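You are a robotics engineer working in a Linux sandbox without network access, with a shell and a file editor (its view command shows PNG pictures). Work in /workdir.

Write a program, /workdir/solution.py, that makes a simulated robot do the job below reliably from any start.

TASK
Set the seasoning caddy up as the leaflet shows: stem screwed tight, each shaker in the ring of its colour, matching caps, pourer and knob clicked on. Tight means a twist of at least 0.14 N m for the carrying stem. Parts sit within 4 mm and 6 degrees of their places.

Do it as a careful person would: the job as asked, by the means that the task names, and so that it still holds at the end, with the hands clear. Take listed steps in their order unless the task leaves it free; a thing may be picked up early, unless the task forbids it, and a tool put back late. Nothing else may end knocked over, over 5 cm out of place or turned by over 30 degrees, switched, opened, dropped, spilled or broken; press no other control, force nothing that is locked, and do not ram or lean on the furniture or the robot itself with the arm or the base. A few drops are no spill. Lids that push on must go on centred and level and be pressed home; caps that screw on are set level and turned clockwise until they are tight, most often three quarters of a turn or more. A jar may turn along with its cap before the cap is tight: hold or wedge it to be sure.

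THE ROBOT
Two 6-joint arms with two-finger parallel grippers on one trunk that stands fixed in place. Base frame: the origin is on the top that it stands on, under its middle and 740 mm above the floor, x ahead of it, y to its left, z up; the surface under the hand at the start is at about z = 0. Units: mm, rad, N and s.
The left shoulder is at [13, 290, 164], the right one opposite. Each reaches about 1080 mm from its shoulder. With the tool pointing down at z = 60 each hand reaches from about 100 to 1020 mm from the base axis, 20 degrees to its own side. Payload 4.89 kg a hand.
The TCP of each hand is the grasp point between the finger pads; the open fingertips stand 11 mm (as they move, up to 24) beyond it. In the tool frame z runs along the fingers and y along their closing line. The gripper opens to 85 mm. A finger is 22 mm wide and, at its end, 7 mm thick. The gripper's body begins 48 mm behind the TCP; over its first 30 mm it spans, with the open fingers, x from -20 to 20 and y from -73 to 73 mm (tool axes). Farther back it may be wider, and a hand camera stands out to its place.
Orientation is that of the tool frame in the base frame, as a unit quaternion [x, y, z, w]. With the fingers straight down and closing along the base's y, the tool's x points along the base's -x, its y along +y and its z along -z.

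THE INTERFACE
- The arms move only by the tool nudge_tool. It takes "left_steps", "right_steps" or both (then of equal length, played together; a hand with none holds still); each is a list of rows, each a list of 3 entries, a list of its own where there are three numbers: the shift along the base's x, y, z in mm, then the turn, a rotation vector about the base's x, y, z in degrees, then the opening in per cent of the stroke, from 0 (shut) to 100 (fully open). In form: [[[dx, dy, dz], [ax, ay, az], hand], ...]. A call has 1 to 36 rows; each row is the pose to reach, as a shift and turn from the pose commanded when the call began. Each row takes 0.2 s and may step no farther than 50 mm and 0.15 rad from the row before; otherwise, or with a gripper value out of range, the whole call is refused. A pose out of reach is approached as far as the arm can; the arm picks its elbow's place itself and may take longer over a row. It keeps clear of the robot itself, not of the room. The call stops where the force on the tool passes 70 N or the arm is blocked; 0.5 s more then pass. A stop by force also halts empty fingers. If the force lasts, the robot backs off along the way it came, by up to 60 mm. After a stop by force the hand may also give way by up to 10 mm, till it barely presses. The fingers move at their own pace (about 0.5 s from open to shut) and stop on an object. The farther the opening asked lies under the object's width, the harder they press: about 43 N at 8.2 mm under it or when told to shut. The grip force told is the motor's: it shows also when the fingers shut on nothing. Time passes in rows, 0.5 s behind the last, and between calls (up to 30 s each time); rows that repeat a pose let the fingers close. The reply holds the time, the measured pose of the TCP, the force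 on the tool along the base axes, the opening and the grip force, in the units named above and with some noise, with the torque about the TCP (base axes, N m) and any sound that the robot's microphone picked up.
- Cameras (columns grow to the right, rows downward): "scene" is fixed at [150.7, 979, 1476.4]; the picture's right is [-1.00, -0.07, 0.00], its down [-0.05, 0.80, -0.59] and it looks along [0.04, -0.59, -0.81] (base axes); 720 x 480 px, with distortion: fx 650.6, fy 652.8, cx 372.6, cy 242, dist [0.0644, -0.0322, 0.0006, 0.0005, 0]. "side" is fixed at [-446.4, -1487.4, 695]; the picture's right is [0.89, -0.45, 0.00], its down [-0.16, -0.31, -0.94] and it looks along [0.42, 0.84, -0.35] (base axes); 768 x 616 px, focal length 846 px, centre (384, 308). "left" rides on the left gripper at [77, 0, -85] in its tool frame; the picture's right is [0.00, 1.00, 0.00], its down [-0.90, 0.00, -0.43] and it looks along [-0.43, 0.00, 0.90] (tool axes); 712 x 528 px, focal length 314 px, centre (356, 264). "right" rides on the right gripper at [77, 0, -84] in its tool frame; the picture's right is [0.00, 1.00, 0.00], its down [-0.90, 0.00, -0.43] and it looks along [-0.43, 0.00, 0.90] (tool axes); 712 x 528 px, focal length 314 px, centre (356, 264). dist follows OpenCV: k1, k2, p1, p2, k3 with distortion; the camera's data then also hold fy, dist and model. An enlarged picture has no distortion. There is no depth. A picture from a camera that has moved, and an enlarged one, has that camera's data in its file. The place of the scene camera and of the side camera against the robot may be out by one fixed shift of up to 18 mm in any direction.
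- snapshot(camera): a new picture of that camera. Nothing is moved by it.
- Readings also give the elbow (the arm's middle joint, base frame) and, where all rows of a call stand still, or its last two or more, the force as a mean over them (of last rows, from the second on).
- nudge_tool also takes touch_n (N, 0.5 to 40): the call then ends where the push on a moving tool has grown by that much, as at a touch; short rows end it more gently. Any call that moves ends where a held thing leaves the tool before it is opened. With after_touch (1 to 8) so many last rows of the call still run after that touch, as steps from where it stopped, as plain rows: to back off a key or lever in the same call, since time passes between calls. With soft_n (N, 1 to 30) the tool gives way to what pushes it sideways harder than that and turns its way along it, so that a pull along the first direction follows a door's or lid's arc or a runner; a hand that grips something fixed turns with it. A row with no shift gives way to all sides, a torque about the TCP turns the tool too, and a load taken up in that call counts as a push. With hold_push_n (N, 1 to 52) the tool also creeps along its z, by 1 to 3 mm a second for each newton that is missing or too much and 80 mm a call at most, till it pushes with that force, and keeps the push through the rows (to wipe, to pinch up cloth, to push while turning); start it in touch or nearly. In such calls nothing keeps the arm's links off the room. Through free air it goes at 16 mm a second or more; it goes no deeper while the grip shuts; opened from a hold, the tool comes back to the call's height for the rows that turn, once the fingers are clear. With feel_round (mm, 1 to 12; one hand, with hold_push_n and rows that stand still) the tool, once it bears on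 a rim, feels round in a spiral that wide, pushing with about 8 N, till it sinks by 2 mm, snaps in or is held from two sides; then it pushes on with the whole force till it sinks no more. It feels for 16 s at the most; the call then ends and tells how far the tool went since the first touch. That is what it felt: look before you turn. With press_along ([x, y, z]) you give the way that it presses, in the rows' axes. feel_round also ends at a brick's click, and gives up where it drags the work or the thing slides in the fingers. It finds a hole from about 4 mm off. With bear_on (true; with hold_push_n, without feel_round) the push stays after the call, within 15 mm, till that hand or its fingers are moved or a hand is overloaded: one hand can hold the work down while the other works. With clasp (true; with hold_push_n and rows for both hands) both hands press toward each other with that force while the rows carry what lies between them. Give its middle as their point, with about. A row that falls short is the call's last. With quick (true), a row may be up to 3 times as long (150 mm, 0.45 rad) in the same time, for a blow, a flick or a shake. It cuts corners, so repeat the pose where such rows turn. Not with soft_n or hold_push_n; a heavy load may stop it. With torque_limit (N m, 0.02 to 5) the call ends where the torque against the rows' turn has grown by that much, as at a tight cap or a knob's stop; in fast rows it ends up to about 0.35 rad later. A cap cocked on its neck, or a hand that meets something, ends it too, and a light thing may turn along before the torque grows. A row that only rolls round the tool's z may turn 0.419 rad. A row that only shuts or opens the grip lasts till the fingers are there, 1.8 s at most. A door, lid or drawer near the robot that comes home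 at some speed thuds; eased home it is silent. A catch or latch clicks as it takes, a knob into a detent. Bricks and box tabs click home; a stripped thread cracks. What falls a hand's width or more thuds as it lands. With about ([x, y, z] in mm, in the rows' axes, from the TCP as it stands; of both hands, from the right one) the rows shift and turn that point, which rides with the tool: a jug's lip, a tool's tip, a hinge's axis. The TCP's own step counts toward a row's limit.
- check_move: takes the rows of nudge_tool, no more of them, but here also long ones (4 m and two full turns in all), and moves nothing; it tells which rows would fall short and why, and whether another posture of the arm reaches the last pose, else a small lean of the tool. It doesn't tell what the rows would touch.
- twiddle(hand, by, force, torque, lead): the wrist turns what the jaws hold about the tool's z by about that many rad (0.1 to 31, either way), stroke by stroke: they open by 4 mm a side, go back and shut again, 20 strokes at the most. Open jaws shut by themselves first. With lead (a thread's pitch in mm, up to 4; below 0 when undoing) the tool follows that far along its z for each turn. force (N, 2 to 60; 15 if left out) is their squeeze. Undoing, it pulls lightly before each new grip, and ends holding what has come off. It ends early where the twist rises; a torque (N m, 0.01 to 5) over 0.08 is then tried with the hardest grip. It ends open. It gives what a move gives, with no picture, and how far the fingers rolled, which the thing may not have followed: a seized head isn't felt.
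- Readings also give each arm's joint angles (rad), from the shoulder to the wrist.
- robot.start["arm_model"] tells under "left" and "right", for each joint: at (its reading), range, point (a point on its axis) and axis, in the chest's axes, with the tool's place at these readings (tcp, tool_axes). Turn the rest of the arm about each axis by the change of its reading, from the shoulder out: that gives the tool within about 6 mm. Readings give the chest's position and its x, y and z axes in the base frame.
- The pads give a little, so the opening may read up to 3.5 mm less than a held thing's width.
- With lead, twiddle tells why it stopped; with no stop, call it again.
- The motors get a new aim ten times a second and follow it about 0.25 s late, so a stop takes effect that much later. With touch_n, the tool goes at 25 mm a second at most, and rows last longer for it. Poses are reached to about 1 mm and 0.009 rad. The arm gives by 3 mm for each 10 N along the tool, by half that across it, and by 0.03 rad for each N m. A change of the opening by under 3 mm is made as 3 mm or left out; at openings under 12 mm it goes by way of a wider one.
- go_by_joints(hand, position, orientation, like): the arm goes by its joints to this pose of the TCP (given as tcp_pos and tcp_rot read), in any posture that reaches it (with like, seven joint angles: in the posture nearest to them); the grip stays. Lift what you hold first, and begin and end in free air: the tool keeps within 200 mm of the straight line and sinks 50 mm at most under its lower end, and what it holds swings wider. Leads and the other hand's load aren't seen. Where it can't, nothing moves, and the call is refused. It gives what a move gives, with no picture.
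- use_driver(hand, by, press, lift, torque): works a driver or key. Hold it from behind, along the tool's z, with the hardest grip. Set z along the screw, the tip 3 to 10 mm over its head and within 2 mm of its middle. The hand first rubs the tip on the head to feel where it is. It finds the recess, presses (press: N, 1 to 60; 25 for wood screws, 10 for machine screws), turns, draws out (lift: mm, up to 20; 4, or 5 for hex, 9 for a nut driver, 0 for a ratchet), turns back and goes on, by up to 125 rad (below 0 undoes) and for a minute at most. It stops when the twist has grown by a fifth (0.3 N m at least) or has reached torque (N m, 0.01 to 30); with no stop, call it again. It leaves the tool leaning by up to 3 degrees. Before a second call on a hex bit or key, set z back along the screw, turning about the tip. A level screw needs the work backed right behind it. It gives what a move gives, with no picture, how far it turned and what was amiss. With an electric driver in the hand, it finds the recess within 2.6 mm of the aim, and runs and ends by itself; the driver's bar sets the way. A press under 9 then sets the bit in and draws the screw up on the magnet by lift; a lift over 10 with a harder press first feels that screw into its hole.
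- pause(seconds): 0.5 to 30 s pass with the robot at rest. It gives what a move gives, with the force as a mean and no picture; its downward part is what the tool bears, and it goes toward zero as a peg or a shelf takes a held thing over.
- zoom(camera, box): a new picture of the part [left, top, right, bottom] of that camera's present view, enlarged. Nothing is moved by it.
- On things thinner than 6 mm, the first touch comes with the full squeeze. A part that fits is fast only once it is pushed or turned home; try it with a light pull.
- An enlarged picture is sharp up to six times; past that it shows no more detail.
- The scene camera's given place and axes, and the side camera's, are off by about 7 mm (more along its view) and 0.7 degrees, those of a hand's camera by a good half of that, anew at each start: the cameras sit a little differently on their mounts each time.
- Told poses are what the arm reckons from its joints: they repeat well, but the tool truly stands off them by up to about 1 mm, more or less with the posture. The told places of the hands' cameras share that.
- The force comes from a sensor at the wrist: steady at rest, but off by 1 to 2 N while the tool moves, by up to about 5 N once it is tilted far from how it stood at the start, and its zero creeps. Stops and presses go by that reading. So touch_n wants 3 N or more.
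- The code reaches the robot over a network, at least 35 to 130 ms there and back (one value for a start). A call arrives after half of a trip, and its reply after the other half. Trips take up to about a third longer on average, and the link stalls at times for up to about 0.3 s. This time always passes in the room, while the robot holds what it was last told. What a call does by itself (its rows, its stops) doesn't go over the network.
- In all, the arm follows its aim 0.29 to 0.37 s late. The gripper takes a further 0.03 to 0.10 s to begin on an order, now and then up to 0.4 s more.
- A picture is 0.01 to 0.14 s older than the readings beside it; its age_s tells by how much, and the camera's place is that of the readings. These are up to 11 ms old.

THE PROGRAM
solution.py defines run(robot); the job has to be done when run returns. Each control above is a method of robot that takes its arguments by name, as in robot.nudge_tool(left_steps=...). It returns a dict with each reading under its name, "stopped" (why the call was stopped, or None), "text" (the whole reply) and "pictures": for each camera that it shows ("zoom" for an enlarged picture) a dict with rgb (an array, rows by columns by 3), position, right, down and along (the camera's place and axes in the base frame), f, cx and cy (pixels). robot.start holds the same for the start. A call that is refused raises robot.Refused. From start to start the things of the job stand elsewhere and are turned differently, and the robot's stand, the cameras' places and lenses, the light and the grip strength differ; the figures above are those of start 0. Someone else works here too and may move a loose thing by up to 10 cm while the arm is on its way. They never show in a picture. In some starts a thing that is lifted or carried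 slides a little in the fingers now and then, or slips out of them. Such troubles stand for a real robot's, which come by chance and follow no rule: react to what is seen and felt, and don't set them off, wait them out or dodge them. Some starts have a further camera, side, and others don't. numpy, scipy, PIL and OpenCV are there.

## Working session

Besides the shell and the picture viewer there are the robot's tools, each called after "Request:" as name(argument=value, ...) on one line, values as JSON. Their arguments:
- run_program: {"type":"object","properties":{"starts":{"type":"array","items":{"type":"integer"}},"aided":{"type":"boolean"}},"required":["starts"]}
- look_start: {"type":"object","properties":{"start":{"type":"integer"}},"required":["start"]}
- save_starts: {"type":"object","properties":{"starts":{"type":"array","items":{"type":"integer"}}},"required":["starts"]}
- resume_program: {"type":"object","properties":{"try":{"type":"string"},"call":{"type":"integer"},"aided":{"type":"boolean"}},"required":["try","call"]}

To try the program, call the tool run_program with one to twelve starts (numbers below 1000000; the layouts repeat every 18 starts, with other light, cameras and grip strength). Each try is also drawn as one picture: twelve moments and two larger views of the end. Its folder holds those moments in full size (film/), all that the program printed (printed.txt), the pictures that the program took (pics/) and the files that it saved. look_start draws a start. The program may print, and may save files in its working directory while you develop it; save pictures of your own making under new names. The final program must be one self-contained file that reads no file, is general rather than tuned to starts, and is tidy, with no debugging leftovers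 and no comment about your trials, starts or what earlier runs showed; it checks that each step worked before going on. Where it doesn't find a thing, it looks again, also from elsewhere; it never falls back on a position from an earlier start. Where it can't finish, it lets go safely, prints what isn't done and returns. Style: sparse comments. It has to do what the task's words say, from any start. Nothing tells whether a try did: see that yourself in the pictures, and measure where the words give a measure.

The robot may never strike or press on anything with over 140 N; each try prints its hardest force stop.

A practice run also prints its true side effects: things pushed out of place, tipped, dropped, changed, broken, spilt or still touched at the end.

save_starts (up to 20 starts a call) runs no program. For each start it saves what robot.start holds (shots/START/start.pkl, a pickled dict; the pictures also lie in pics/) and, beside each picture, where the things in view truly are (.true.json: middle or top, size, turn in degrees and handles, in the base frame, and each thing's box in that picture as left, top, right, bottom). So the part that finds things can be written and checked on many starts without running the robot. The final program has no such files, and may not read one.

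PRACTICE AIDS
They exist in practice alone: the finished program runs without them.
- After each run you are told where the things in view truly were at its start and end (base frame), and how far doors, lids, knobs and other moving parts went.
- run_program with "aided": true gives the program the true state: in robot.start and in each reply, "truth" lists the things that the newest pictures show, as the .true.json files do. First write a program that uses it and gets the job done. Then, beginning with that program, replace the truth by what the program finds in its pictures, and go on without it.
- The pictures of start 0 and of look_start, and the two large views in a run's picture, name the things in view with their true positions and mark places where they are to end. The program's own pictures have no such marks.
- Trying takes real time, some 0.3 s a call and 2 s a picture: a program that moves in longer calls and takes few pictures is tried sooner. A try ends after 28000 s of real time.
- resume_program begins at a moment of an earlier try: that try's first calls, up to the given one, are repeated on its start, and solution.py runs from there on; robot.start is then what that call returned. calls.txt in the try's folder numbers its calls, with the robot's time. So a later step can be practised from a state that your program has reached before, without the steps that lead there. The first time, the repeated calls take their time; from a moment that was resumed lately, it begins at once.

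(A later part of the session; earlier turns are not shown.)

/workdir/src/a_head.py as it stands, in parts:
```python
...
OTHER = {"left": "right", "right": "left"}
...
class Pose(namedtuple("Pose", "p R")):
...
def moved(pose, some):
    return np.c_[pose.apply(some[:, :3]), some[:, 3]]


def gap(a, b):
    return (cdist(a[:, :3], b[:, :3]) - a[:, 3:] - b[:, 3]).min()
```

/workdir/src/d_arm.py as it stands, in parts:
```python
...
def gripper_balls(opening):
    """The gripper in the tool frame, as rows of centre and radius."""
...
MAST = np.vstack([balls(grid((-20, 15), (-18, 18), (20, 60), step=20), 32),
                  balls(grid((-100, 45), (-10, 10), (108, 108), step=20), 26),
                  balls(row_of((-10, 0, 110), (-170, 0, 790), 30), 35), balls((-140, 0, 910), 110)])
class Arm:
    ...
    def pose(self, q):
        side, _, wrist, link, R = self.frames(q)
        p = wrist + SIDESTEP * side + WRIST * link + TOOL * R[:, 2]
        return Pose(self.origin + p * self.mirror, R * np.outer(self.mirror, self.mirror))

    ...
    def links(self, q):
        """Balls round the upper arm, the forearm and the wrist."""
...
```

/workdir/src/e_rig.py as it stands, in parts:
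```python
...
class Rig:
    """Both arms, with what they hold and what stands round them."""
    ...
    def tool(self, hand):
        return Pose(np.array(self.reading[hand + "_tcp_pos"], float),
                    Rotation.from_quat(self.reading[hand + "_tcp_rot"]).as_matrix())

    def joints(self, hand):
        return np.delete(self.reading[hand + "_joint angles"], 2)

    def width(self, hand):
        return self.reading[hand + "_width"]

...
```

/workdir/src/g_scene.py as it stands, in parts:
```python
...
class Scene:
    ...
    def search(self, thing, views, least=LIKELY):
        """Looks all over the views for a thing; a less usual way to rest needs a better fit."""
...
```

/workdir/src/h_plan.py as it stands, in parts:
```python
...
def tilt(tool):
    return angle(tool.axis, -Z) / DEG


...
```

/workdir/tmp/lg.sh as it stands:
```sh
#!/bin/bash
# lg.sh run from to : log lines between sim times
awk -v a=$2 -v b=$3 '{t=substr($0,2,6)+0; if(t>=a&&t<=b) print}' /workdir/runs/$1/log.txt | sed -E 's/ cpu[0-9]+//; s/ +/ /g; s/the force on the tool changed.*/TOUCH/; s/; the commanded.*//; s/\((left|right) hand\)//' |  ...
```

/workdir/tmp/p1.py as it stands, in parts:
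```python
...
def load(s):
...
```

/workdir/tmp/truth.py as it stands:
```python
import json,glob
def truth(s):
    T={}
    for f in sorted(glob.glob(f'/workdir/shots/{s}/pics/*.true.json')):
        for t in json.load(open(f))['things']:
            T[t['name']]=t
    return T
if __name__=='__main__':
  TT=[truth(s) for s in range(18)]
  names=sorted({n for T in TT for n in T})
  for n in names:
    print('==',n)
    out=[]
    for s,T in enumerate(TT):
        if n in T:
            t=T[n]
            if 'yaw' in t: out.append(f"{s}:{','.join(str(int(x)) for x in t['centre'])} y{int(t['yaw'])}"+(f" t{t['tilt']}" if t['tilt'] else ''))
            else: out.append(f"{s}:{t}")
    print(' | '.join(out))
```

Request:
run_program(starts=[41,50,37,38,40,48,36,43,46,47,51,39])

```text
start 41: the program ran to its end; ended at 446 s after 193 calls; force stops 0; side effects: none; picture: runs/013_start41/film.png
truly, at the start (base frame, mm): caddy block middle [266.0, -24.0, 22.0], turned -89.0 degrees; paprika shaker middle [47.0, 188.0, 37.0], turned 171.0 degrees; pepper shaker middle [85.0, 305.0, 22.0], turned 92.0 degrees; garlic shaker middle [261.0, 283.0, 45.0], turned -86.0 degrees; salt shaker middle [191.0, 203.0, 45.0], turned -86.0 degrees; oil cruet middle [423.0, 39.0, 55.0], turned -28.0 degrees; measuring scoop middle [373.0, 357.0, 24.0], turned 90.0 degrees; red cap middle [219.0, -405.0, 16.0], turned -8.0 degrees; black cap middle [130.0, -255.0, 8.0], turned 76.0 degrees; yellow cap middle [234.0, -277.0, 16.0], turned -17.0 degrees; blue cap middle [320.0, -306.0, 16.0], turned -65.0 degrees; oil pourer middle [443.0, -170.0, 10.0], turned 50.0 degrees; carrying stem middle [380.0, -242.0, 70.0], turned -86.0 degrees; wooden knob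 middle [414.0, -298.0, 25.0], turned -95.0 degrees; caddy leaflet middle [591.0, -64.0, 133.0], turned -87.0 degrees; teal t-shirt middle [563.0, 458.0, 11.0], its own corners (two of the hem, then the upper outer ends) [[517.0, 615.0, 9.0], [609.0, 615.0, 10.0], [663.0, 513.0, 10.0], [462.0, 513.0, 10.0]], the middle of its top edge [563.0, 641.0, 2.0], 28% lying open
truly, at the end (base frame, mm): caddy block middle [266.0, -24.0, 22.0], turned -89.0 degrees; paprika shaker middle [306.0, 93.0, 49.0], turned -159.0 degrees; pepper shaker middle [85.0, 305.0, 22.0], turned 92.0 degrees; garlic shaker middle [261.0, 283.0, 45.0], turned -86.0 degrees; salt shaker middle [191.0, 203.0, 45.0], turned -86.0 degrees; oil cruet middle [423.0, 39.0, 55.0], turned -28.0 degrees; measuring scoop middle [373.0, 357.0, 24.0], turned 90.0 degrees; red cap middle [219.0, -405.0, 16.0], turned -8.0 degrees; black cap middle [130.0, -255.0, 8.0], turned 76.0 degrees; yellow cap middle [234.0, -277.0, 16.0], turned -17.0 degrees; blue cap middle [320.0, -306.0, 16.0], turned -65.0 degrees; oil pourer middle [443.0, -170.0, 10.0], turned 50.0 degrees; carrying stem middle [286.0, -36.0, 94.0], turned -51.0 degrees; wooden knob middle [286.0, -36.0, 161.0], turned -49.0 degrees; shaker board middle [266.0, 283.0, 4.0], turned -86.0 degrees

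start 50: the program ran to its end; ended at 939 s after 458 calls; force stops 0; side effects: none; picture: runs/013_start50/film.png
truly, at the start (base frame, mm): caddy block middle [278.0, -14.0, 22.0], turned 19.0 degrees; paprika shaker middle [143.0, 192.0, 37.0], turned -39.0 degrees; pepper shaker middle [421.0, 393.0, 45.0], turned -166.0 degrees; garlic shaker middle [333.0, 282.0, 45.0], turned -87.0 degrees; salt shaker middle [323.0, 209.0, 45.0], turned 128.0 degrees; oil cruet middle [533.0, 111.0, 24.0], turned -176.0 degrees; measuring scoop middle [301.0, 395.0, 20.0], turned -92.0 degrees; red cap middle [229.0, -378.0, 15.0], turned 48.0 degrees; black cap middle [541.0, -302.0, 8.0], turned 177.0 degrees; yellow cap middle [270.0, -266.0, 16.0], turned -105.0 degrees; blue cap middle [358.0, -340.0, 16.0], turned 116.0 degrees; oil pourer middle [303.0, -418.0, 19.0], turned 56.0 degrees; carrying stem middle [423.0, -270.0, 70.0], turned -90.0 degrees; wooden knob middle [575.0, -377.0, 17.0], turned -131.0 degrees; caddy leaflet middle [636.0, -1.0, 133.0], turned -97.0 degrees; teal t-shirt middle [613.0, 458.0, 11.0], its own corners (two of the hem, then the upper outer ends) [[567.0, 615.0, 9.0], [659.0, 615.0, 10.0], [713.0, 513.0, 10.0], [512.0, 513.0, 10.0]], the middle of its top edge [613.0, 641.0, 2.0], 28% lying open
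truly, at the end (base frame, mm): caddy block middle [278.0, -14.0, 22.0], turned 19.0 degrees; paprika shaker middle [156.0, -14.0, 49.0], turned -65.0 degrees; pepper shaker middle [220.0, 9.0, 49.0], turned 168.0 degrees; garlic shaker middle [177.0, -78.0, 49.0], turned -123.0 degrees; salt shaker middle [241.0, -55.0, 49.0], turned -48.0 degrees; oil cruet middle [360.0, 46.0, 67.0], turned -29.0 degrees; measuring scoop middle [362.0, -29.0, 28.0], turned 19.0 degrees; red cap middle [156.0, -14.0, 83.0], turned 79.0 degrees; black cap middle [220.0, 9.0, 83.0], turned -104.0 degrees; yellow cap middle [177.0, -78.0, 83.0], turned -57.0 degrees; blue cap middle [241.0, -55.0, 83.0], turned 134.0 degrees; oil pourer middle [360.0, 46.0, 133.0], turned -101.0 degrees; carrying stem middle [283.0, 9.0, 94.0], turned -39.0 degrees; wooden knob middle [283.0, 9.0, 161.0], turned -67.0 degrees; cap board middle [353.0, -350.0, 13.0], turned -90.0 degrees; caddy leaflet middle [637.0, -1.0, 133.0], turned -97.0 degrees

start 37: the program ran to its end; ended at 827 s after 418 calls; force stops 0; side effects: none; picture: runs/013_start37/film.png
truly, at the start (base frame, mm): caddy block middle [282.0, -93.0, 22.0], turned -98.0 degrees; paprika shaker middle [316.0, 139.0, 45.0], turned -89.0 degrees; pepper shaker middle [333.0, 395.0, 37.0], turned -72.0 degrees; garlic shaker middle [293.0, 224.0, 45.0], turned -6.0 degrees; salt shaker middle [133.0, 142.0, 22.0], turned 92.0 degrees; oil cruet middle [423.0, 172.0, 63.0], turned 32.0 degrees; measuring scoop middle [227.0, 367.0, 20.0], turned -52.0 degrees; red cap middle [274.0, -441.0, 16.0], turned 8.0 degrees; yellow cap middle [551.0, -352.0, 8.0], turned 148.0 degrees; blue cap middle [340.0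, -382.0, 16.0], turned 94.0 degrees; oil pourer middle [249.0, -311.0, 19.0], turned -55.0 degrees; carrying stem middle [423.0, -320.0, 70.0], turned -90.0 degrees; wooden knob middle [429.0, -180.0, 17.0], turned -19.0 degrees; caddy leaflet middle [647.0, -45.0, 133.0], turned -88.0 degrees; shaker board middle [315.0, 219.0, 4.0], turned -89.0 degrees; teal t-shirt middle [613.0, 408.0, 11.0], its own corners (two of the hem, then the upper outer ends) [[567.0, 565.0, 9.0], [659.0, 566.0, 10.0], [713.0, 463.0, 10.0], [512.0, 463.0, 10.0]], the middle of its top edge [612.0, 591.0, 2.0], 28% lying open
truly, at the end (base frame, mm): caddy block middle [282.0, -93.0, 22.0], turned -98.0 degrees; paprika shaker middle [338.0, 16.0, 49.0], turned -97.0 degrees; pepper shaker middle [330.0, -53.0, 49.0], turned 40.0 degrees; garlic shaker middle [272.0, 26.0, 49.0], turned -29.0 degrees; salt shaker middle [262.0, -42.0, 49.0], turned -115.0 degrees; oil cruet middle [298.0, -195.0, 67.0], turned -7.0 degrees; measuring scoop middle [229.0, -162.0, 28.0], turned -99.0 degrees; red cap middle [338.0, 16.0, 83.0], turned 89.0 degrees; black cap middle [330.0, -53.0, 83.0], turned -141.0 degrees; yellow cap middle [272.0, 26.0, 83.0], turned -145.0 degrees; blue cap middle [262.0, -42.0, 83.0], turned 158.0 degrees; oil pourer middle [298.0, -195.0, 133.0], turned -143.0 degrees; carrying stem middle [300.0, -108.0, 94.0], turned -50.0 degrees; wooden knob middle [300.0, -108.0, 161.0], turned 3.0 degrees; caddy leaflet middle [647.0, -45.0, 133.0], turned -88.0 degrees; cap board middle [353.0, -400.0, 13.0], turned -90.0 degrees

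start 38: the program ran to its end; ended at 992 s after 496 calls; force stops 0; side effects: none; picture: runs/013_start38/film.png
truly, at the start (base frame, mm): caddy block middle [278.0, 6.0, 22.0], turned -148.0 degrees; paprika shaker middle [321.0, 237.0, 45.0], turned -97.0 degrees; pepper shaker middle [431.0, 329.0, 45.0], turned 108.0 degrees; garlic shaker middle [326.0, 317.0, 45.0], turned -97.0 degrees; salt shaker middle [242.0, 252.0, 45.0], turned -97.0 degrees; oil cruet middle [522.0, 233.0, 24.0], turned 87.0 degrees; measuring scoop middle [361.0, 429.0, 24.0], turned -16.0 degrees; red cap middle [204.0, -289.0, 8.0], turned 145.0 degrees; black cap middle [450.0, -290.0, 16.0], turned 121.0 degrees; yellow cap middle [315.0, -361.0, 16.0], turned -15.0 degrees; blue cap middle [352.0, -267.0, 16.0], turned -18.0 degrees; oil pourer middle [198.0, -225.0, 11.0], turned -102.0 degrees; carrying stem middle [423.0, -220.0, 70.0], turned -90.0 degrees; wooden knob middle [528.0, -316.0, 17.0], turned 37.0 degrees; caddy leaflet middle [611.0, -16.0, 133.0], turned -95.0 degrees; shaker board middle [331.0, 316.0, 4.0], turned -97.0 degrees
truly, at the end (base frame, mm): caddy block middle [278.0, 5.0, 22.0], turned -148.0 degrees; paprika shaker middle [398.0, 32.0, 49.0], turned -110.0 degrees; pepper shaker middle [340.0, -3.0, 49.0], turned -161.0 degrees; garlic shaker middle [362.0, 90.0, 49.0], turned -139.0 degrees; salt shaker middle [304.0, 55.0, 49.0], turned -171.0 degrees; oil cruet middle [211.0, -73.0, 67.0], turned -40.0 degrees; measuring scoop middle [192.0, 1.0, 28.0], turned -149.0 degrees; red cap middle [398.0, 32.0, 83.0], turned 177.0 degrees; black cap middle [340.0, -3.0, 83.0], turned -177.0 degrees; yellow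 cap middle [362.0, 90.0, 83.0], turned 47.0 degrees; blue cap middle [304.0, 55.0, 83.0], turned 29.0 degrees; oil pourer middle [211.0, -73.0, 133.0], turned -119.0 degrees; carrying stem middle [278.0, -18.0, 94.0], turned -54.0 degrees; wooden knob middle [278.0, -18.0, 161.0], turned 9.0 degrees; shaker board middle [331.0, 316.0, 4.0], turned -97.0 degrees; caddy leaflet middle [611.0, -16.0, 133.0], turned -95.0 degrees

start 40: the program ran to its end; ended at 893 s after 459 calls; force stops 0; side effects: none; picture: runs/013_start40/film.png
truly, at the start (base frame, mm): caddy block middle [266.0, 11.0, 22.0], turned -77.0 degrees; paprika shaker middle [348.0, 238.0, 45.0], turned -71.0 degrees; pepper shaker middle [249.0, 512.0, 22.0], turned 1.0 degrees; garlic shaker middle [318.0, 325.0, 45.0], turned -90.0 degrees; salt shaker middle [217.0, 265.0, 45.0], turned 47.0 degrees; oil cruet middle [439.0, 248.0, 63.0], turned 154.0 degrees; measuring scoop middle [391.0, 509.0, 16.0], turned 14.0 degrees; red cap middle [224.0, -316.0, 14.0], turned -116.0 degrees; black cap middle [65.0, -198.0, 8.0], turned 40.0 degrees; yellow cap middle [473.0, -105.0, 8.0], turned -165.0 degrees; blue cap middle [367.0, -302.0, 16.0], turned 1.0 degrees; oil pourer middle [288.0, -392.0, 18.0], turned 56.0 degrees; carrying stem middle [423.0, -220.0, 70.0], turned -90.0 degrees; wooden knob middle [352.0, -202.0, 25.0], turned -117.0 degrees; caddy leaflet middle [638.0, 25.0, 133.0], turned -88.0 degrees; teal t-shirt middle [613.0, 508.0, 11.0], its own corners (two of the hem, then the upper outer ends) [[567.0, 665.0, 9.0], [659.0, 666.0, 10.0], [713.0, 563.0, 10.0], [512.0, 563.0, 10.0]], the middle of its top edge [612.0, 691.0, 2.0], 28% lying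 open
truly, at the end (base frame, mm): caddy block middle [266.0, 11.0, 22.0], turned -77.0 degrees; paprika shaker middle [279.0, 132.0, 49.0], turned 120.0 degrees; pepper shaker middle [294.0, 67.0, 49.0], turned -180.0 degrees; garlic shaker middle [212.0, 118.0, 49.0], turned -167.0 degrees; salt shaker middle [228.0, 52.0, 49.0], turned 31.0 degrees; oil cruet middle [317.0, -78.0, 67.0], turned 107.0 degrees; measuring scoop middle [242.0, -72.0, 28.0], turned -76.0 degrees; red cap middle [279.0, 132.0, 83.0], turned -70.0 degrees; black cap middle [294.0, 67.0, 83.0], turned 38.0 degrees; yellow cap middle [212.0, 118.0, 83.0], turned -122.0 degrees; blue cap middle [228.0, 52.0, 83.0], turned 21.0 degrees; oil pourer middle [317.0, -78.0, 133.0], turned -62.0 degrees; carrying stem middle [288.0, 4.0, 94.0], turned -55.0 degrees; wooden knob middle [288.0, 4.0, 161.0], turned -89.0 degrees; cap board middle [353.0, -300.0, 13.0], turned -90.0 degrees; caddy leaflet middle [638.0, 25.0, 133.0], turned -88.0 degrees

start 48: the program ran to its end; ended at 905 s after 430 calls; force stops 0; side effects: none; picture: runs/013_start48/film.png
truly, at the start (base frame, mm): caddy block middle [297.0, -92.0, 22.0], turned -98.0 degrees; paprika shaker middle [338.0, 138.0, 45.0], turned -88.0 degrees; pepper shaker middle [331.0, 335.0, 45.0], turned -91.0 degrees; garlic shaker middle [331.0, 217.0, 45.0], turned -88.0 degrees; salt shaker middle [152.0, 91.0, 22.0], turned 96.0 degrees; oil cruet middle [125.0, 269.0, 23.0], turned -94.0 degrees; measuring scoop middle [252.0, 411.0, 16.0], turned -25.0 degrees; red cap middle [204.0, -418.0, 8.0], turned -6.0 degrees; black cap middle [448.0, -441.0, 16.0], turned -67.0 degrees; yellow cap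 middle [96.0, -255.0, 8.0], turned 29.0 degrees; blue cap middle [366.0, -391.0, 16.0], turned 8.0 degrees; oil pourer middle [442.0, -192.0, 11.0], turned -116.0 degrees; carrying stem middle [423.0, -320.0, 70.0], turned -90.0 degrees; wooden knob middle [251.0, -487.0, 25.0], turned 126.0 degrees; towel middle [404.0, -631.0, 21.0], its own corners [[264.0, -612.0, 1.0], [398.0, -694.0, 3.0], [503.0, -547.0, 1.0], [388.0, -687.0, 21.0]], 20% lying open; caddy leaflet middle [621.0, -52.0, 133.0], turned -84.0 degrees
truly, at the end (base frame, mm): caddy block middle [297.0, -92.0, 22.0], turned -98.0 degrees; paprika shaker middle [353.0, 17.0, 49.0], turned -97.0 degrees; pepper shaker middle [343.0, -49.0, 49.0], turned 36.0 degrees; garlic shaker middle [285.0, 26.0, 49.0], turned -112.0 degrees; salt shaker middle [277.0, -40.0, 49.0], turned -167.0 degrees; oil cruet middle [314.0, -192.0, 67.0], turned -154.0 degrees; measuring scoop middle [246.0, -161.0, 28.0], turned -99.0 degrees; red cap middle [353.0, 17.0, 83.0], turned 31.0 degrees; black cap middle [343.0, -49.0, 83.0], turned -30.0 degrees; yellow cap middle [285.0, 26.0, 83.0], turned 66.0 degrees; blue cap middle [277.0, -40.0, 83.0], turned 75.0 degrees; oil pourer middle [314.0, -192.0, 133.0], turned -97.0 degrees; carrying stem middle [316.0, -106.0, 94.0], turned -50.0 degrees; wooden knob middle [316.0, -106.0, 161.0], turned -152.0 degrees; cap board middle [353.0, -400.0, 13.0], turned -90.0 degrees; caddy leaflet middle [621.0, -52.0, 133.0], turned -84.0 degrees

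start 36: the program ran to its end; ended at 997 s after 519 calls; force stops 0; side effects: none; picture: runs/013_start36/film.png
truly, at the start (base frame, mm): caddy block middle [339.0, -89.0, 22.0], turned -33.0 degrees; paprika shaker middle [315.0, 160.0, 45.0], turned -96.0 degrees; pepper shaker middle [410.0, 146.0, 45.0], turned -123.0 degrees; garlic shaker middle [325.0, 266.0, 45.0], turned 120.0 degrees; salt shaker middle [104.0, 137.0, 37.0], turned -82.0 degrees; oil cruet middle [250.0, 357.0, 63.0], turned 169.0 degrees; measuring scoop middle [186.0, 286.0, 21.0], turned 177.0 degrees; red cap middle [263.0, -396.0, 16.0], turned -54.0 degrees; black cap middle [482.0, -316.0, 14.0], turned -138.0 degrees; yellow cap middle [174.0, -367.0, 8.0], turned 173.0 degrees; blue cap middle [347.0, -408.0, 16.0], turned 76.0 degrees; oil pourer middle [305.0, -495.0, 19.0], turned 93.0 degrees; carrying stem middle [423.0, -320.0, 70.0], turned -90.0 degrees; wooden knob middle [332.0, -308.0, 25.0], turned -25.0 degrees; caddy leaflet middle [628.0, -83.0, 133.0], turned -89.0 degrees; cap board middle [353.0, -400.0, 13.0], turned -90.0 degrees
truly, at the end (base frame, mm): caddy block middle [339.0, -89.0, 22.0], turned -33.0 degrees; paprika shaker middle [264.0, 8.0, 49.0], turned -114.0 degrees; pepper shaker middle [320.0, -29.0, 49.0], turned -85.0 degrees; garlic shaker middle [227.0, -50.0, 49.0], turned 72.0 degrees; salt shaker middle [283.0, -86.0, 49.0], turned 69.0 degrees; oil cruet middle [437.0, -117.0, 67.0], turned 105.0 degrees; measuring scoop middle [186.0, 286.0, 21.0], turned 177.0 degrees; red cap middle [264.0, 8.0, 83.0], turned 18.0 degrees; black cap middle [320.0, -29.0, 83.0], turned -98.0 degrees; yellow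 cap middle [227.0, -50.0, 83.0], turned -114.0 degrees; blue cap middle [283.0, -86.0, 83.0], turned 179.0 degrees; oil pourer middle [306.0, -493.0, 18.0], turned 75.0 degrees; carrying stem middle [360.0, -79.0, 94.0], turned -47.0 degrees; wooden knob middle [360.0, -79.0, 161.0], turned 16.0 degrees; caddy leaflet middle [628.0, -83.0, 133.0], turned -89.0 degrees; cap board middle [353.0, -400.0, 13.0], turned -90.0 degrees

start 43: the program ran to its end; ended at 935 s after 475 calls; force stops 0; side effects: sc scoop is still touched; picture: runs/013_start43/film.png
truly, at the start (base frame, mm): caddy block middle [241.0, -50.0, 22.0], turned -89.0 degrees; paprika shaker middle [227.0, 186.0, 45.0], turned 59.0 degrees; pepper shaker middle [456.0, 188.0, 22.0], turned -95.0 degrees; garlic shaker middle [224.0, 300.0, 45.0], turned 30.0 degrees; salt shaker middle [81.0, 185.0, 37.0], turned 22.0 degrees; oil cruet middle [353.0, 280.0, 63.0], turned -90.0 degrees; measuring scoop middle [319.0, 452.0, 16.0], turned -10.0 degrees; red cap middle [187.0, -336.0, 16.0], turned 8.0 degrees; black cap middle [121.0, -250.0, 8.0], turned 23.0 degrees; yellow cap middle [505.0, -436.0, 8.0], turned -33.0 degrees; blue cap middle [266.0, -344.0, 16.0], turned -3.0 degrees; oil pourer middle [423.0, -200.0, 11.0], turned 161.0 degrees; carrying stem middle [373.0, -270.0, 70.0], turned -90.0 degrees; wooden knob middle [436.0, -305.0, 17.0], turned -129.0 degrees; caddy leaflet middle [590.0, -83.0, 133.0], turned -94.0 degrees; cap board middle [303.0, -350.0, 13.0], turned -90.0 degrees
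truly, at the end (base frame, mm): caddy block middle [241.0, -51.0, 22.0], turned -89.0 degrees; paprika shaker middle [280.0, 66.0, 49.0], turned 44.0 degrees; pepper shaker middle [280.0, -1.0, 49.0], turned -125.0 degrees; garlic shaker middle [212.0, 66.0, 49.0], turned -29.0 degrees; salt shaker middle [213.0, -2.0, 49.0], turned -68.0 degrees; oil cruet middle [272.0, -148.0, 67.0], turned -149.0 degrees; measuring scoop middle [243.0, -320.0, 74.0], turned -9.0 degrees; red cap middle [280.0, 66.0, 83.0], turned 39.0 degrees; black cap middle [280.0, -1.0, 83.0], turned 39.0 degrees; yellow cap middle [212.0, 66.0, 83.0], turned 57.0 degrees; blue cap middle [213.0, -2.0, 83.0], turned 88.0 degrees; oil pourer middle [272.0, -148.0, 133.0], turned -117.0 degrees; carrying stem middle [261.0, -62.0, 94.0], turned -44.0 degrees; wooden knob middle [261.0, -62.0, 161.0], turned -84.0 degrees; cap board middle [303.0, -350.0, 13.0], turned -90.0 degrees; towel middle [354.0, -581.0, 21.0], its own corners [[214.0, -562.0, 1.0], [347.0, -644.0, 3.0], [453.0, -497.0, 1.0], [338.0, -637.0, 21.0]], 20% lying open

start 46: the program ran to its end; ended at 1096 s after 582 calls; force stops 0; side effects: none; picture: runs/013_start46/film.png
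truly, at the start (base frame, mm): caddy block middle [280.0, -71.0, 22.0], turned 174.0 degrees; paprika shaker middle [293.0, 147.0, 45.0], turned -169.0 degrees; pepper shaker middle [131.0, 297.0, 22.0], turned -89.0 degrees; garlic shaker middle [318.0, 225.0, 45.0], turned -90.0 degrees; salt shaker middle [69.0, 138.0, 37.0], turned -119.0 degrees; oil cruet middle [431.0, 288.0, 63.0], turned 93.0 degrees; measuring scoop middle [347.0, 443.0, 16.0], turned 24.0 degrees; red cap middle [235.0, -462.0, 16.0], turned -86.0 degrees; black cap middle [85.0, -242.0, 8.0], turned 45.0 degrees; yellow cap middle [359.0, -473.0, 16.0], turned -178.0 degrees; blue cap middle [333.0, -370.0, 16.0], turned -90.0 degrees; oil pourer middle [379.0, -313.0, 19.0], turned 51.0 degrees; carrying stem middle [423.0, -320.0, 70.0], turned -90.0 degrees; wooden knob middle [548.0, -337.0, 17.0], turned -46.0 degrees; caddy leaflet middle [653.0, -43.0, 133.0], turned -87.0 degrees; shaker board middle [323.0, 225.0, 4.0], turned -90.0 degrees
truly, at the end (base frame, mm): caddy block middle [280.0, -72.0, 22.0], turned 173.0 degrees; paprika shaker middle [392.0, -124.0, 49.0], turned 169.0 degrees; pepper shaker middle [324.0, -117.0, 49.0], turned 23.0 degrees; garlic shaker middle [399.0, -57.0, 49.0], turned -126.0 degrees; salt shaker middle [331.0, -49.0, 49.0], turned 67.0 degrees; oil cruet middle [179.0, -89.0, 67.0], turned 26.0 degrees; measuring scoop middle [209.0, -21.0, 28.0], turned 173.0 degrees; red cap middle [392.0, -124.0, 83.0], turned -18.0 degrees; black cap middle [324.0, -117.0, 83.0], turned 98.0 degrees; yellow cap middle [399.0, -57.0, 83.0], turned -110.0 degrees; blue cap middle [331.0, -49.0, 83.0], turned -36.0 degrees; oil pourer middle [179.0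, -89.0, 133.0], turned -153.0 degrees; carrying stem middle [266.0, -90.0, 94.0], turned 26.0 degrees; wooden knob middle [266.0, -90.0, 161.0], turned -8.0 degrees; caddy leaflet middle [653.0, -43.0, 133.0], turned -87.0 degrees; shaker board middle [323.0, 225.0, 4.0], turned -90.0 degrees

start 47: the program ran to its end; ended at 550 s after 248 calls; force stops 0; side effects: none; picture: runs/013_start47/film.png
truly, at the start (base frame, mm): caddy block middle [240.0, -24.0, 22.0], turned -79.0 degrees; paprika shaker middle [229.0, 197.0, 45.0], turned -135.0 degrees; pepper shaker middle [288.0, 443.0, 37.0], turned 138.0 degrees; garlic shaker middle [268.0, 275.0, 45.0], turned -90.0 degrees; salt shaker middle [86.0, 211.0, 22.0], turned 99.0 degrees; oil cruet middle [390.0, 86.0, 55.0], turned 7.0 degrees; measuring scoop middle [172.0, 366.0, 21.0], turned 93.0 degrees; red cap middle [189.0, -381.0, 16.0], turned 154.0 degrees; black cap middle [430.0, -106.0, 8.0], turned 110.0 degrees; yellow cap middle [549.0, -337.0, 8.0], turned 74.0 degrees; blue cap middle [283.0, -320.0, 16.0], turned -90.0 degrees; oil pourer middle [243.0, -229.0, 19.0], turned 15.0 degrees; carrying stem middle [373.0, -270.0, 70.0], turned -90.0 degrees; wooden knob middle [58.0, -241.0, 17.0], turned -170.0 degrees; caddy leaflet middle [589.0, 8.0, 133.0], turned -95.0 degrees; shaker board middle [273.0, 275.0, 4.0], turned -90.0 degrees
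truly, at the end (base frame, mm): caddy block middle [240.0, -24.0, 22.0], turned -79.0 degrees; paprika shaker middle [257.0, 98.0, 49.0], turned -153.0 degrees; pepper shaker middle [270.0, 30.0, 49.0], turned 88.0 degrees; garlic shaker middle [190.0, 84.0, 49.0], turned -129.0 degrees; salt shaker middle [203.0, 18.0, 49.0], turned -169.0 degrees; oil cruet middle [390.0, 86.0, 55.0], turned 7.0 degrees; measuring scoop middle [172.0, 366.0, 21.0], turned 93.0 degrees; red cap middle [189.0, -381.0, 16.0], turned 154.0 degrees; black cap middle [430.0, -106.0, 8.0], turned 110.0 degrees; yellow cap middle [549.0, -337.0, 8.0], turned 74.0 degrees; blue cap middle [283.0, -320.0, 16.0], turned -90.0 degrees; oil pourer middle [244.0, -232.0, 18.0], turned -65.0 degrees; carrying stem middle [262.0, -32.0, 94.0], turned -47.0 degrees; wooden knob middle [262.0, -32.0, 161.0], turned -173.0 degrees; cap board middle [303.0, -350.0, 13.0], turned -90.0 degrees; towel middle [354.0, -581.0, 21.0], its own corners [[214.0, -562.0, 1.0], [347.0, -644.0, 3.0], [453.0, -497.0, 1.0], [338.0, -637.0, 21.0]], 20% lying open

start 51: the program ran to its end; ended at 852 s after 431 calls; force stops 0; side effects: none; picture: runs/013_start51/film.png
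truly, at the start (base frame, mm): caddy block middle [269.0, -81.0, 22.0], turned -96.0 degrees; paprika shaker middle [318.0, 139.0, 45.0], turned -88.0 degrees; pepper shaker middle [441.0, 38.0, 37.0], turned 149.0 degrees; garlic shaker middle [355.0, 244.0, 45.0], turned -148.0 degrees; salt shaker middle [239.0, 153.0, 45.0], turned 79.0 degrees; oil cruet middle [509.0, 158.0, 42.0], turned 56.0 degrees; measuring scoop middle [351.0, 346.0, 20.0], turned -43.0 degrees; red cap middle [243.0, -454.0, 16.0], turned 26.0 degrees; black cap middle [413.0, -214.0, 8.0], turned 67.0 degrees; yellow cap middle [225.0, -334.0, 14.0], turned 48.0 degrees; blue cap middle [366.0, -359.0, 16.0], turned -94.0 degrees; oil pourer middle [298.0, -343.0, 19.0], turned -30.0 degrees; carrying stem middle [423.0, -320.0, 70.0], turned -90.0 degrees; wooden knob middle [544.0, -409.0, 17.0], turned -2.0 degrees; caddy leaflet middle [624.0, -39.0, 133.0], turned -93.0 degrees; cap board middle [353.0, -400.0, 13.0], turned -90.0 degrees
truly, at the end (base frame, mm): caddy block middle [269.0, -81.0, 22.0], turned -96.0 degrees; paprika shaker middle [321.0, 31.0, 49.0], turned -132.0 degrees; pepper shaker middle [314.0, -36.0, 49.0], turned -71.0 degrees; garlic shaker middle [253.0, 37.0, 49.0], turned 176.0 degrees; salt shaker middle [247.0, -29.0, 49.0], turned 28.0 degrees; oil cruet middle [289.0, -181.0, 67.0], turned 8.0 degrees; measuring scoop middle [351.0, 346.0, 20.0], turned -44.0 degrees; red cap middle [321.0, 31.0, 83.0], turned 81.0 degrees; black cap middle [314.0, -36.0, 83.0], turned 122.0 degrees; yellow cap middle [253.0, 37.0, 83.0], turned 68.0 degrees; blue cap middle [247.0, -29.0, 83.0], turned -44.0 degrees; oil pourer middle [296.0, -345.0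, 18.0], turned -147.0 degrees; carrying stem middle [288.0, -95.0, 94.0], turned -47.0 degrees; wooden knob middle [288.0, -95.0, 161.0], turned 52.0 degrees; cap board middle [353.0, -400.0, 13.0], turned -90.0 degrees; towel middle [404.0, -631.0, 21.0], its own corners [[264.0, -612.0, 1.0], [397.0, -694.0, 3.0], [503.0, -547.0, 1.0], [388.0, -687.0, 21.0]], 20% lying open

start 39: the program ran to its end; ended at 701 s after 311 calls; force stops 0; side effects: sc paprika cap is still touched; picture: runs/013_start39/film.png
truly, at the start (base frame, mm): caddy block middle [326.0, 73.0, 22.0], turned -91.0 degrees; paprika shaker middle [329.0, 314.0, 45.0], turned -93.0 degrees; pepper shaker middle [470.0, 262.0, 37.0], turned -2.0 degrees; garlic shaker middle [328.0, 394.0, 45.0], turned -93.0 degrees; salt shaker middle [132.0, 308.0, 22.0], turned 90.0 degrees; oil cruet middle [355.0, 509.0, 63.0], turned 180.0 degrees; measuring scoop middle [204.0, 426.0, 20.0], turned -32.0 degrees; red cap middle [245.0, -255.0, 14.0], turned -69.0 degrees; black cap middle [266.0, -185.0, 16.0], turned -4.0 degrees; yellow cap middle [201.0, -379.0, 8.0], turned -32.0 degrees; blue cap middle [364.0, -271.0, 16.0], turned 22.0 degrees; oil pourer middle [518.0, -239.0, 11.0], turned -14.0 degrees; carrying stem middle [443.0, -164.0, 70.0], turned -89.0 degrees; wooden knob middle [165.0, -106.0, 17.0], turned 89.0 degrees; caddy leaflet middle [633.0, 30.0, 133.0], turned -89.0 degrees; shaker board middle [333.0, 394.0, 4.0], turned -93.0 degrees
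truly, at the end (base frame, mm): caddy block middle [326.0, 73.0, 22.0], turned -91.0 degrees; paprika shaker middle [369.0, 189.0, 49.0], turned -109.0 degrees; pepper shaker middle [366.0, 121.0, 49.0], turned 162.0 degrees; garlic shaker middle [300.0, 190.0, 49.0], turned -140.0 degrees; salt shaker middle [299.0, 122.0, 49.0], turned -38.0 degrees; oil cruet middle [355.0, 509.0, 63.0], turned 180.0 degrees; measuring scoop middle [204.0, 427.0, 20.0], turned -32.0 degrees; red cap middle [364.0, 185.0, 138.0], turned -162.0 degrees; black cap middle [266.0, -185.0, 16.0], turned -4.0 degrees; yellow cap middle [201.0, -379.0, 8.0], turned -32.0 degrees; blue cap middle [363.0, -271.0, 16.0], turned 22.0 degrees; oil pourer middle [518.0, -239.0, 11.0], turned -14.0 degrees; carrying stem middle [345.0, 61.0, 94.0], turned -49.0 degrees; wooden knob middle [345.0, 61.0, 161.0], turned 88.0 degrees; shaker board middle [333.0, 394.0, 4.0], turned -93.0 degrees; caddy leaflet middle [633.0, 30.0, 133.0], turned -89.0 degrees
```

```bash
cd /workdir; sort -k2 -n tmp/mem.txt | tail -1; cat > tmp/tr.sh <<'E'
#!/bin/bash
# tr.sh 013 : trouble summary of a batch
for d in /workdir/runs/$1_start*; do echo "== $(basename $d): $(tail -1 $d/log.txt | cut -c1-160)"; grep TROUBLE $d/log.txt | sed -E 's/^\[ *([0-9]+)\.[0-9] #([0-9]+) cpu[0-9]+\] *TROUBLE in /\1 /; s/the (left|right) arm/arm/' | cut -c1-110 | awk '{t=$1; $1=""; if($0==p){c=c","t}else{if(p!="")print "   "c p; c=t; p=$0}} END{if(p!="")print "   "c p}'; done
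E
chmod +x tmp/tr.sh; tmp/tr.sh 013
```

```text
10:10 2323 1661 1.14
== 013_start36: [ 997.2 #519 cpu110] STOPPED
   371,389 pick black shaker : the fingers did not get the part
   527 place blue shaker : the block is not where it was
   591 press blue shaker : the blue shaker did not go home
   610 pick blue shaker : the fingers met something
   848,859 pick yellow cap : the fingers met something
   997,997,997,997,997,997,997 pick pourer : there is no room to take the pourer
== 013_start37: [ 826.9 #418 cpu69] END not done: [] tries {}
== 013_start38: [ 991.6 #496 cpu136] END not done: [] tries {'knob': 2, 'scoop': 1}
   325 pick knob : the knob has moved
   355 place knob : the block is not where it was
== 013_start39: [ 701.5 #311 cpu66] STOPPED
   404 pick blue shaker : the fingers met something
   485 travel right : it slipped out of the fingers
   547,576,606,667,699 insert red cap : the red cap did not go in
== 013_start40: [ 892.6 #459 cpu81] END not done: [] tries {'red shaker': 1, 'black shaker': 1, 'pourer': 1}
   312 pick red shaker : the red shaker has moved
   414 hand_over black shaker : the black shaker slid in the fingers
   781 pick pourer : the fingers met something
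== 013_start41: [ 446.3 #193 cpu85] STOPPED
== 013_start43: [ 934.8 #475 cpu100] STOPPED
   435,438,442,445,456 travel left : arm did not arrive: None
   688 place blue cap : the block is not where it was
   849,886 travel left : arm did not arrive: None
   891 travel left : no clear way
   925,929,933 travel left : arm did not arrive: None
== 013_start46: [1096.4 #582 cpu139] END not done: [] tries {'stem': 3, 'black shaker': 1, 'blue shaker': 4}
   128,143,168 place stem : the block is not where it was
   408 pick black shaker : the fingers met something
   594 pick blue shaker : the blue shaker is not where it was
== 013_start47: [ 550.3 #248 cpu63] STOPPED
   419 hand_over blue shaker : the blue shaker slid in the fingers
   517 travel left : no clear way
   527,533,540,545,550 pick red cap : arm did not arrive: None
   550 travel left : no clear way
== 013_start48: [ 904.8 #430 cpu88] END not done: [] tries {}
== 013_start50: [ 938.9 #458 cpu91] END not done: [] tries {'blue shaker': 1, 'cruet': 1, 'scoop': 1}
   435 place blue shaker : the block is not where it was
== 013_start51: [ 852.1 #431 cpu118] STOPPED
   297 pick red shaker : the red shaker has moved
   541 pick red cap : the fingers met something
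   852,852,852,852,852,852,852 pick pourer : there is no room to take the pourer
```

```bash
cd /workdir && tmp/lg.sh 013_start41 225 372 175 | grep -v "^$" | head -60
```

```text
[ 233.9 #65] . r {'by': 12, 'force': 20, 'torque': 0.24, 'lead': 1.0} pos[286.6, -36.6, 146.4] F[0.1, 0.5, 0.0] w37.7 12.008 6
[ 247.9 #66] . r {'by': 12, 'force': 20, 'torque': 0.24, 'lead': 1.0} pos[287.3, -36.2, 146.6] F[-0.2, 1.2, 0.3] w36.9 the twist at the wrist rose to the torque asked for 1.08
[ 251.2 #69] ~ stem q0.51 d[ 0.1 -0. 0.9] 0.3deg
[ 251.2 #69] sighting stem q0.51 True views1
[ 251.2 #69] pick knob
[ 251.2 #69] access knob right w38 op62 tilt0 lean0
[ 255.4 #72] ~ knob q0.68 d[-0. -0.3 -0.3] 0.4deg
[ 257.3 #74] ~ knob q0.64 d[0. 0.1 0.7] 0.1deg
[ 257.3 #74] ~ knob q0.73 d[-0.1 0.1 0.1] 0.0deg
[ 263.6 #78] . r {'touch_n': 6} pos[412.8, -296.7, 44.0] F[0.3, 1.0, -0.1] w61.6 
[ 267.4 #80] place knob
[ 271.1 #82] ~ knob q0.51 d[ 1.2 0.3 -0.4] 0.5deg
[ 271.1 #82] ~ knob q0.51 d[-0. 0.1 0. ] 0.1deg
[ 271.1 #82] aim knob goal [284.6 -35.5 180.7] seat [ 0.2 0. -0.1] in_hand [-1.2 0.7 36.8] ax[ 1 0 -100] baseq0.45 shown1.00
[ 273.4 #84] ~ knob q0.55 d[-0.4 0.1 -0. ] 0.1deg
[ 273.4 #84] aim knob goal [285. -35.5 180.7] seat [ 0.2 0.2 -0.1] in_hand [-0.9 0.7 36.8] ax[ 1 0 -100] baseq0.48 shown0.74
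[ 279.7 #88] . r {'touch_n': 4} pos[285.3, -35.6, 181.7] F[-0.2, 1.2, -0.4] w37.2 row 11 : TOUCH
[ 280.9 #89] lean right [ -0. -0. -12.] -> z181.5 F[-1.6 0.2 7.1]
[ 282.2 #90] lean right [ -0. -0. -12.] -> z181.3 F[-3.8 -1.8 17. ]
[ 283.5 #91] lean right [-0. -0. -3.6] -> z181.2 F[-4.1 -2.4 19.8]
[ 284.7 #92] lean right [-3.9 -3.6 20.2] -> z181.5 F[0. 1.3 4. ]
[ 284.7 #92] insert knob short 0.8 side [ 0.3 -0.5]
[ 288.5 #95] ~ knob q0.62 d[ 0.5 -0.2 0.7] 0.2deg
[ 288.5 #95] sighting knob q0.62 True views1
[ 288.5 #95] press knob
[ 297.6 #101] . r {'touch_n': 4} pos[285.7, -34.6, 203.6] F[0.3, 0.6, 1.3] w13.5 row 14 : TOUCH
[ 298.9 #102] lean right [ -0. -0. -12.] -> z203.4 F[-0.8 -0.5 9.6]
[ 300.1 #103] lean right [ -0. -0. -12.] -> z203.2 F[-2.4 -1.7 17.3]
[ 301.4 #104] . r {} pos[285.3, -34.0, 202.4] F[-4.1, -2.4, 24.5] w14.0 snap
[ 301.4 #104] lean right [ -0. -0. -12.] -> z202.4 F[-4.1 -2.4 24.5]
[ 302.7 #105] lean right [-4.4 -3. 23.2] -> z202.6 F[0.1 0.6 7.8]
[ 304.7 #107] ~ knob q0.63 d[ 0.3 -0.1 -0.5] 0.2deg
[ 304.7 #107] sighting knob q0.63 True views1
[ 304.7 #107] pick red shaker
[ 304.7 #107] access red shaker left w44 op68 tilt0 lean0
[ 308.1 #110] ~ red shaker q0.54 d[-0.3 0.7 -0.1] 0.5deg
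[ 310.2 #112] ~ red shaker q0.64 d[ 0.1 -0.1 0.3] 0.7deg
[ 310.2 #112] ~ red shaker q0.62 d[-0. 0. -0.] 0.2deg
[ 316.5 #116] . l {'touch_n': 6} pos[46.3, 187.7, 63.2] F[0.0, -0.5, 0.4] w68.4 
[ 320.3 #118] place red shaker
[ 323.5 #120] ~ red shaker q0.33 d[ 0.8 0.6 -0.7] 0.5deg
[ 323.5 #120] ~ red shaker q0.33 d[-0. 0. -0.] 0.0deg
[ 323.5 #120] aim red shaker goal [303.9 91.7 75.6] seat [-0.1 -0. -0.1] in_hand [ 0.7 -0.1 63.8] ax[ 1 0 -100]
[ 325.9 #122] ~ red shaker q0.50 d[-0. -0.1 0.2] 0.1deg
[ 325.9 #122] aim red shaker goal [304.2 92. 75.5] seat [0.2 0. 0. ] in_hand [ 0.6 0. 63.5] ax[ 1 0 -100]
[ 332.8 #126] . l {'touch_n': 4} pos[304.6, 92.2, 75.6] F[-0.1, -0.6, 0.0] w43.7 row 14 : TOUCH
[ 332.8 #126] insert red shaker short 0.1 side [0.4 0.2]
[ 336.2 #129] ~ red shaker q0.58 d[1.3 0.7 0.1] 0.4deg
[ 336.2 #129] sighting red shaker q0.58 True views1
[ 336.2 #129] pick black shaker
[ 336.2 #129] access black shaker right w4.0 op4.0 tilt30 lean90
[ 348.8 #133] ~ black shaker q0.36 d[-0.6 0.2 -0.1] 0.5deg
[ 350.7 #135] ~ black shaker q0.44 d[ 0. -0.2 -0. ] 0.2deg
[ 350.7 #135] ~ black shaker q0.43 d[-0. 0.1 0. ] 0.1deg
[ 354.3 #138] draw_clear black shaker right
[ 357.6 #139] . r {'touch_n': 4} pos[92.0, 304.5, 78.8] F[-2.6, 2.0, -3.4] w3.6 
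[ 360.1 #140] pick black shaker
[ 360.1 #140] access black shaker right w4.0 op4.0 tilt30 lean89
[ 363.5 #142] ~ black shaker q0.36 d[-0. 0.1 -0.1] 0.1deg
[ 365.5 #144] ~ black shaker q0.44 d[ 0.4 -0.3 0.3] 0.1deg
```

```bash
cd /workdir && for s in 36 51; do grep -h "pourer" runs/013_start$s/log.txt | sed -E 's/ cpu[0-9]+//; s/ +/ /g' | cut -c1-130 | uniq | head -14; echo; done
```

```text
[ 73.9 #43] search pourer q0.54 [ 305.1 -495. 17.7] ax[ 97 -24 5]
[ 713.4 #342] ~ pourer q0.46 d[ 0.2 3. -0.6] 1.1deg
[ 842.2 #419] ~ pourer q0.47 d[ 2.1 -2.1 -1. ] 0.6deg
[ 876.3 #442] ~ pourer q0.33 d[-0. -1.5 -0. ] 3.0deg
[ 920.6 #471] ~ pourer q0.47 d[-1.6 2.3 -0.3] 1.6deg
[ 997.2 #519] pick pourer
[ 997.2 #519] access pourer none
[ 997.2 #519] TROUBLE in pick pourer : there is no room to take the pourer
[ 997.2 #519] pick pourer
[ 997.2 #519] access pourer none
[ 997.2 #519] TROUBLE in pick pourer : there is no room to take the pourer
[ 997.2 #519] pick pourer
[ 997.2 #519] access pourer none
[ 997.2 #519] TROUBLE in pick pourer : there is no room to take the pourer

[ 79.1 #44] search pourer q0.49 [ 298.4 -341.5 17.2] ax[-55 83 4]
[ 686.2 #329] ~ pourer q0.47 d[ 1.5 -2.2 0.3] 1.6deg
[ 728.3 #354] ~ pourer q0.43 d[-1.5 1.9 -0.7] 0.6deg
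[ 847.0 #428] pick pourer
[ 847.0 #428] access pourer right w12.6 op36.6 tilt15 lean105
[ 852.1 #431] ~ pourer q0.40 d[ 0.5 -0.3 -0.3] 1.2deg
[ 852.1 #431] access pourer none
[ 852.1 #431] TROUBLE in pick pourer : there is no room to take the pourer
[ 852.1 #431] pick pourer
[ 852.1 #431] access pourer none
[ 852.1 #431] TROUBLE in pick pourer : there is no room to take the pourer
[ 852.1 #431] pick pourer
[ 852.1 #431] access pourer none
[ 852.1 #431] TROUBLE in pick pourer : there is no room to take the pourer
```

```bash
cd /workdir && cat > tmp/g2.py <<'E'
exec(open('/workdir/tmp/env.py').read())
def rigat(run,n):
    class R: start=pickle.load(open(f'/workdir/runs/{run}/fits/start.pkl','rb'))
    rig=Rig(R); S=pickle.load(open(f'/workdir/runs/{run}/fits/state_{n}.pkl','rb')); rig.reading=S['reading']; return rig,S
def parts(rig,h,q=None,w=None):
    arm=rig.arms[h]; q=rig.joints(h) if q is None else q
    up,fo,wr=arm.links(q); return dict(col=arm.column,up=up,fore=fo,wr=wr,end=moved(arm.pose(q),gripper_balls(rig.width(h) if w is None else w)))
def gaps(rig,h,q=None,w=None,n=4):
    A=parts(rig,h,q,w); B={'o'+k:v for k,v in parts(rig,OTHER[h]).items()}; B['mast']=MAST
    G={f'{a}-{b}':gap(A[a],B[b]) for a in ('up','fore','wr','end') for b in B}
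    for a,b in (('end','col'),('end','up'),('end','fore'),('wr','col'),('wr','up'),('fore','col')): G[f'{a}-{b}']=gap(A[a],A[b])
    return ' '.join(f'{k}:{v:.0f}' for k,v in sorted(G.items(),key=lambda x:x[1])[:n])
if __name__=='__main__':
  import re
  for run in sorted(glob.glob('/workdir/runs/013_start*')):
    L=open(run+'/log.txt').read().split('\n'); run=os.path.basename(run)
    states=sorted(int(re.findall(r'state_(\d+)',f)[0]) for f in glob.glob(f'/workdir/runs/{run}/fits/state_*'))
    for i,l in enumerate(L):
        m=re.search(r"#(\d+) .*\. ([lr]) \{'touch_n': [46]\} pos(\[.*?\]).* w([\d.]+) *$",l)
        if m and ('met something' in L[i+1] or 'draw_clear' in L[i-1]):
            n=int(m[1]); h={'l':'left','r':'right'}[m[2]]; nx=[s for s in states if s>=n]
            if not nx: continue
            rig,S=rigat(run,nx[0]); P=Pose(np.array(eval(m[3])),rig.tool(h).R); q=rig.arms[h].joints(P,False)
            print(run,n,h,P.p,'tilt%.0f'%tilt(P),q.round(2),gaps(rig,h,q,float(m[4])))
        m=re.search(r"#(\d+) .*TROUBLE.*the (left|right) arm did not arrive: None",l)
        if m:
            n=int(m[1]); nx=[s for s in states if s>=n]
            if not nx: continue
            rig,S=rigat(run,nx[0]); h=m[2]
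            print(run,n,'T',nx[0]-n,h,rig.tool(h).p,'tilt%.0f'%tilt(rig.tool(h)),rig.joints(h).round(2),gaps(rig,h))
E
python3 tmp/g2.py
```

```text
013_start36 425 left [ 179.4 -348.1   74.6] tilt15 [ 1.19  0.7   1.41  2.32  1.42 -0.62] end-oup:25 end-ocol:38 up-mast:62 wr-oup:63
013_start36 432 left [ 183.8 -368.8   40. ] tilt16 [ 1.18  0.95  0.94  1.72  1.36 -2.24] end-ocol:27 end-oup:36 up-mast:39 wr-oup:65
013_start39 171 right [150.7 309.   48. ] tilt1 [1.26 0.72 1.37 2.09 1.56 1.25] end-ocol:25 wr-ocol:46 up-mast:46 end-oup:47
013_start40 394 left [ 300.9 -401.1   45.9] tilt14 [1.17 0.94 1.05 2.19 1.7  0.55] wr-oup:14 end-oup:42 up-mast:44 end-ocol:89
013_start41 139 right [ 92.  304.5  78.8] tilt30 [ 1.29  0.57  1.8   2.87  1.41 -0.28] end-ocol:36 end-oup:43 wr-mast:53 up-mast:80
013_start41 148 right [ 86.  305.1  77.4] tilt30 [ 1.3   0.57  1.8   2.88  1.41 -0.28] end-ocol:34 end-oup:44 wr-mast:49 up-mast:79
013_start41 157 right [ 86. 305.  78.] tilt30 [ 1.3   0.57  1.8   2.87  1.42 -0.27] end-ocol:34 end-oup:44 wr-mast:49 up-mast:79
013_start41 166 right [ 86.2 304.4  78.1] tilt30 [ 1.3   0.57  1.8   2.87  1.42 -0.27] end-ocol:35 end-oup:44 wr-mast:49 up-mast:80
013_start41 175 right [ 86.3 304.9  79.2] tilt30 [ 1.3   0.57  1.8   2.88  1.42 -0.27] end-ocol:34 end-oup:44 wr-mast:49 up-mast:80
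013_start41 183 right [ 86.  305.1  77.9] tilt30 [ 1.3   0.57  1.8   2.87  1.42 -0.27] end-ocol:34 end-oup:43 wr-mast:49 up-mast:79
013_start43 189 T 1 right [ 228.  -103.9  425.5] tilt0 [ 0.7  -0.35  1.65  1.3   1.57  0.26] end-owr:19 end-oend:83 end-fore:99 wr-owr:135
013_start43 191 T 1 right [237.2 -96.6 458.2] tilt0 [ 0.7  -0.3   1.53  1.23  1.57  0.26] end-owr:24 end-fore:99 end-oend:109 wr-owr:162
013_start43 193 T 1 right [251.7 -83.5 465.4] tilt0 [ 0.7  -0.25  1.48  1.23  1.57  0.26] end-owr:21 end-fore:98 end-oend:112 end-ofore:164
013_start43 195 T 1 right [261.3 -75.9 467.5] tilt0 [ 0.7  -0.22  1.45  1.23  1.57  0.26] end-owr:21 end-fore:98 end-oend:113 end-ofore:158
013_start43 201 T 1 right [267.1 -71.1 469. ] tilt0 [ 0.7  -0.21  1.44  1.23  1.57  0.26] end-owr:22 end-fore:98 end-oend:115 end-ofore:153
013_start43 443 T 0 left [ 206.6 -154.5  262.8] tilt15 [ 1.14  0.37  1.3   1.43  1.68 -0.4 ] wr-oup:36 end-oup:66 end-fore:92 wr-ofore:102
013_start43 454 T 1 right [ 464.9 -375.1  406.9] tilt0 [-0.23 -0.24  1.63  1.39  1.57  1.54] end-owr:20 end-fore:99 up-oend:100 end-ofore:112
013_start43 470 T 1 right [ 292.5 -165.7  447.6] tilt0 [ 0.43 -0.37  1.61  1.24  1.57  1.53] end-ofore:35 end-owr:36 end-fore:99 up-oend:150
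013_start43 472 T 1 right [ 333.6 -179.5  485. ] tilt0 [ 0.35 -0.29  1.45  1.16  1.57  1.53] end-ofore:54 end-owr:64 end-fore:98 up-oend:145
013_start46 171 right [150.8 295.8  47.2] tilt0 [1.26 0.7  1.41 2.11 1.56 1.24] end-oup:32 end-ocol:32 up-mast:53 wr-ocol:55
013_start47 232 T 0 left [ 188.7 -379.8  116. ] tilt1 [ 1.24  0.83  0.98  1.83  1.57 -2.16] end-ocol:23 end-oup:24 up-mast:30 wr-oend:31
013_start47 236 T 1 left [ 189.1 -380.9  138.6] tilt0 [ 1.24  0.83  0.92  1.75  1.57 -1.11] end-oup:22 wr-oend:25 end-ocol:28 up-mast:31
013_start47 240 T 1 left [ 189.9 -381.3  135. ] tilt0 [ 1.24  0.84  0.92  1.75  1.57 -2.42] end-ocol:23 wr-oend:25 up-mast:30 end-oup:38
013_start47 244 T 1 left [ 188.8 -381.5  135. ] tilt0 [ 1.24  0.83  0.93  1.76  1.57 -2.42] end-ocol:22 wr-oend:25 up-mast:30 end-oup:37
013_start47 248 T 0 left [ 189.7 -381.4  113.1] tilt0 [ 1.24  0.85  0.95  1.8   1.56 -2.16] end-ocol:22 end-oup:25 up-mast:28 wr-oend:32
013_start51 239 right [ 249.8 -455.7   50.6] tilt12 [-0.82 -0.54  2.71  1.97  1.65 -0.29] end-up:14 wr-up:41 fore-col:53 wr-col:55
```

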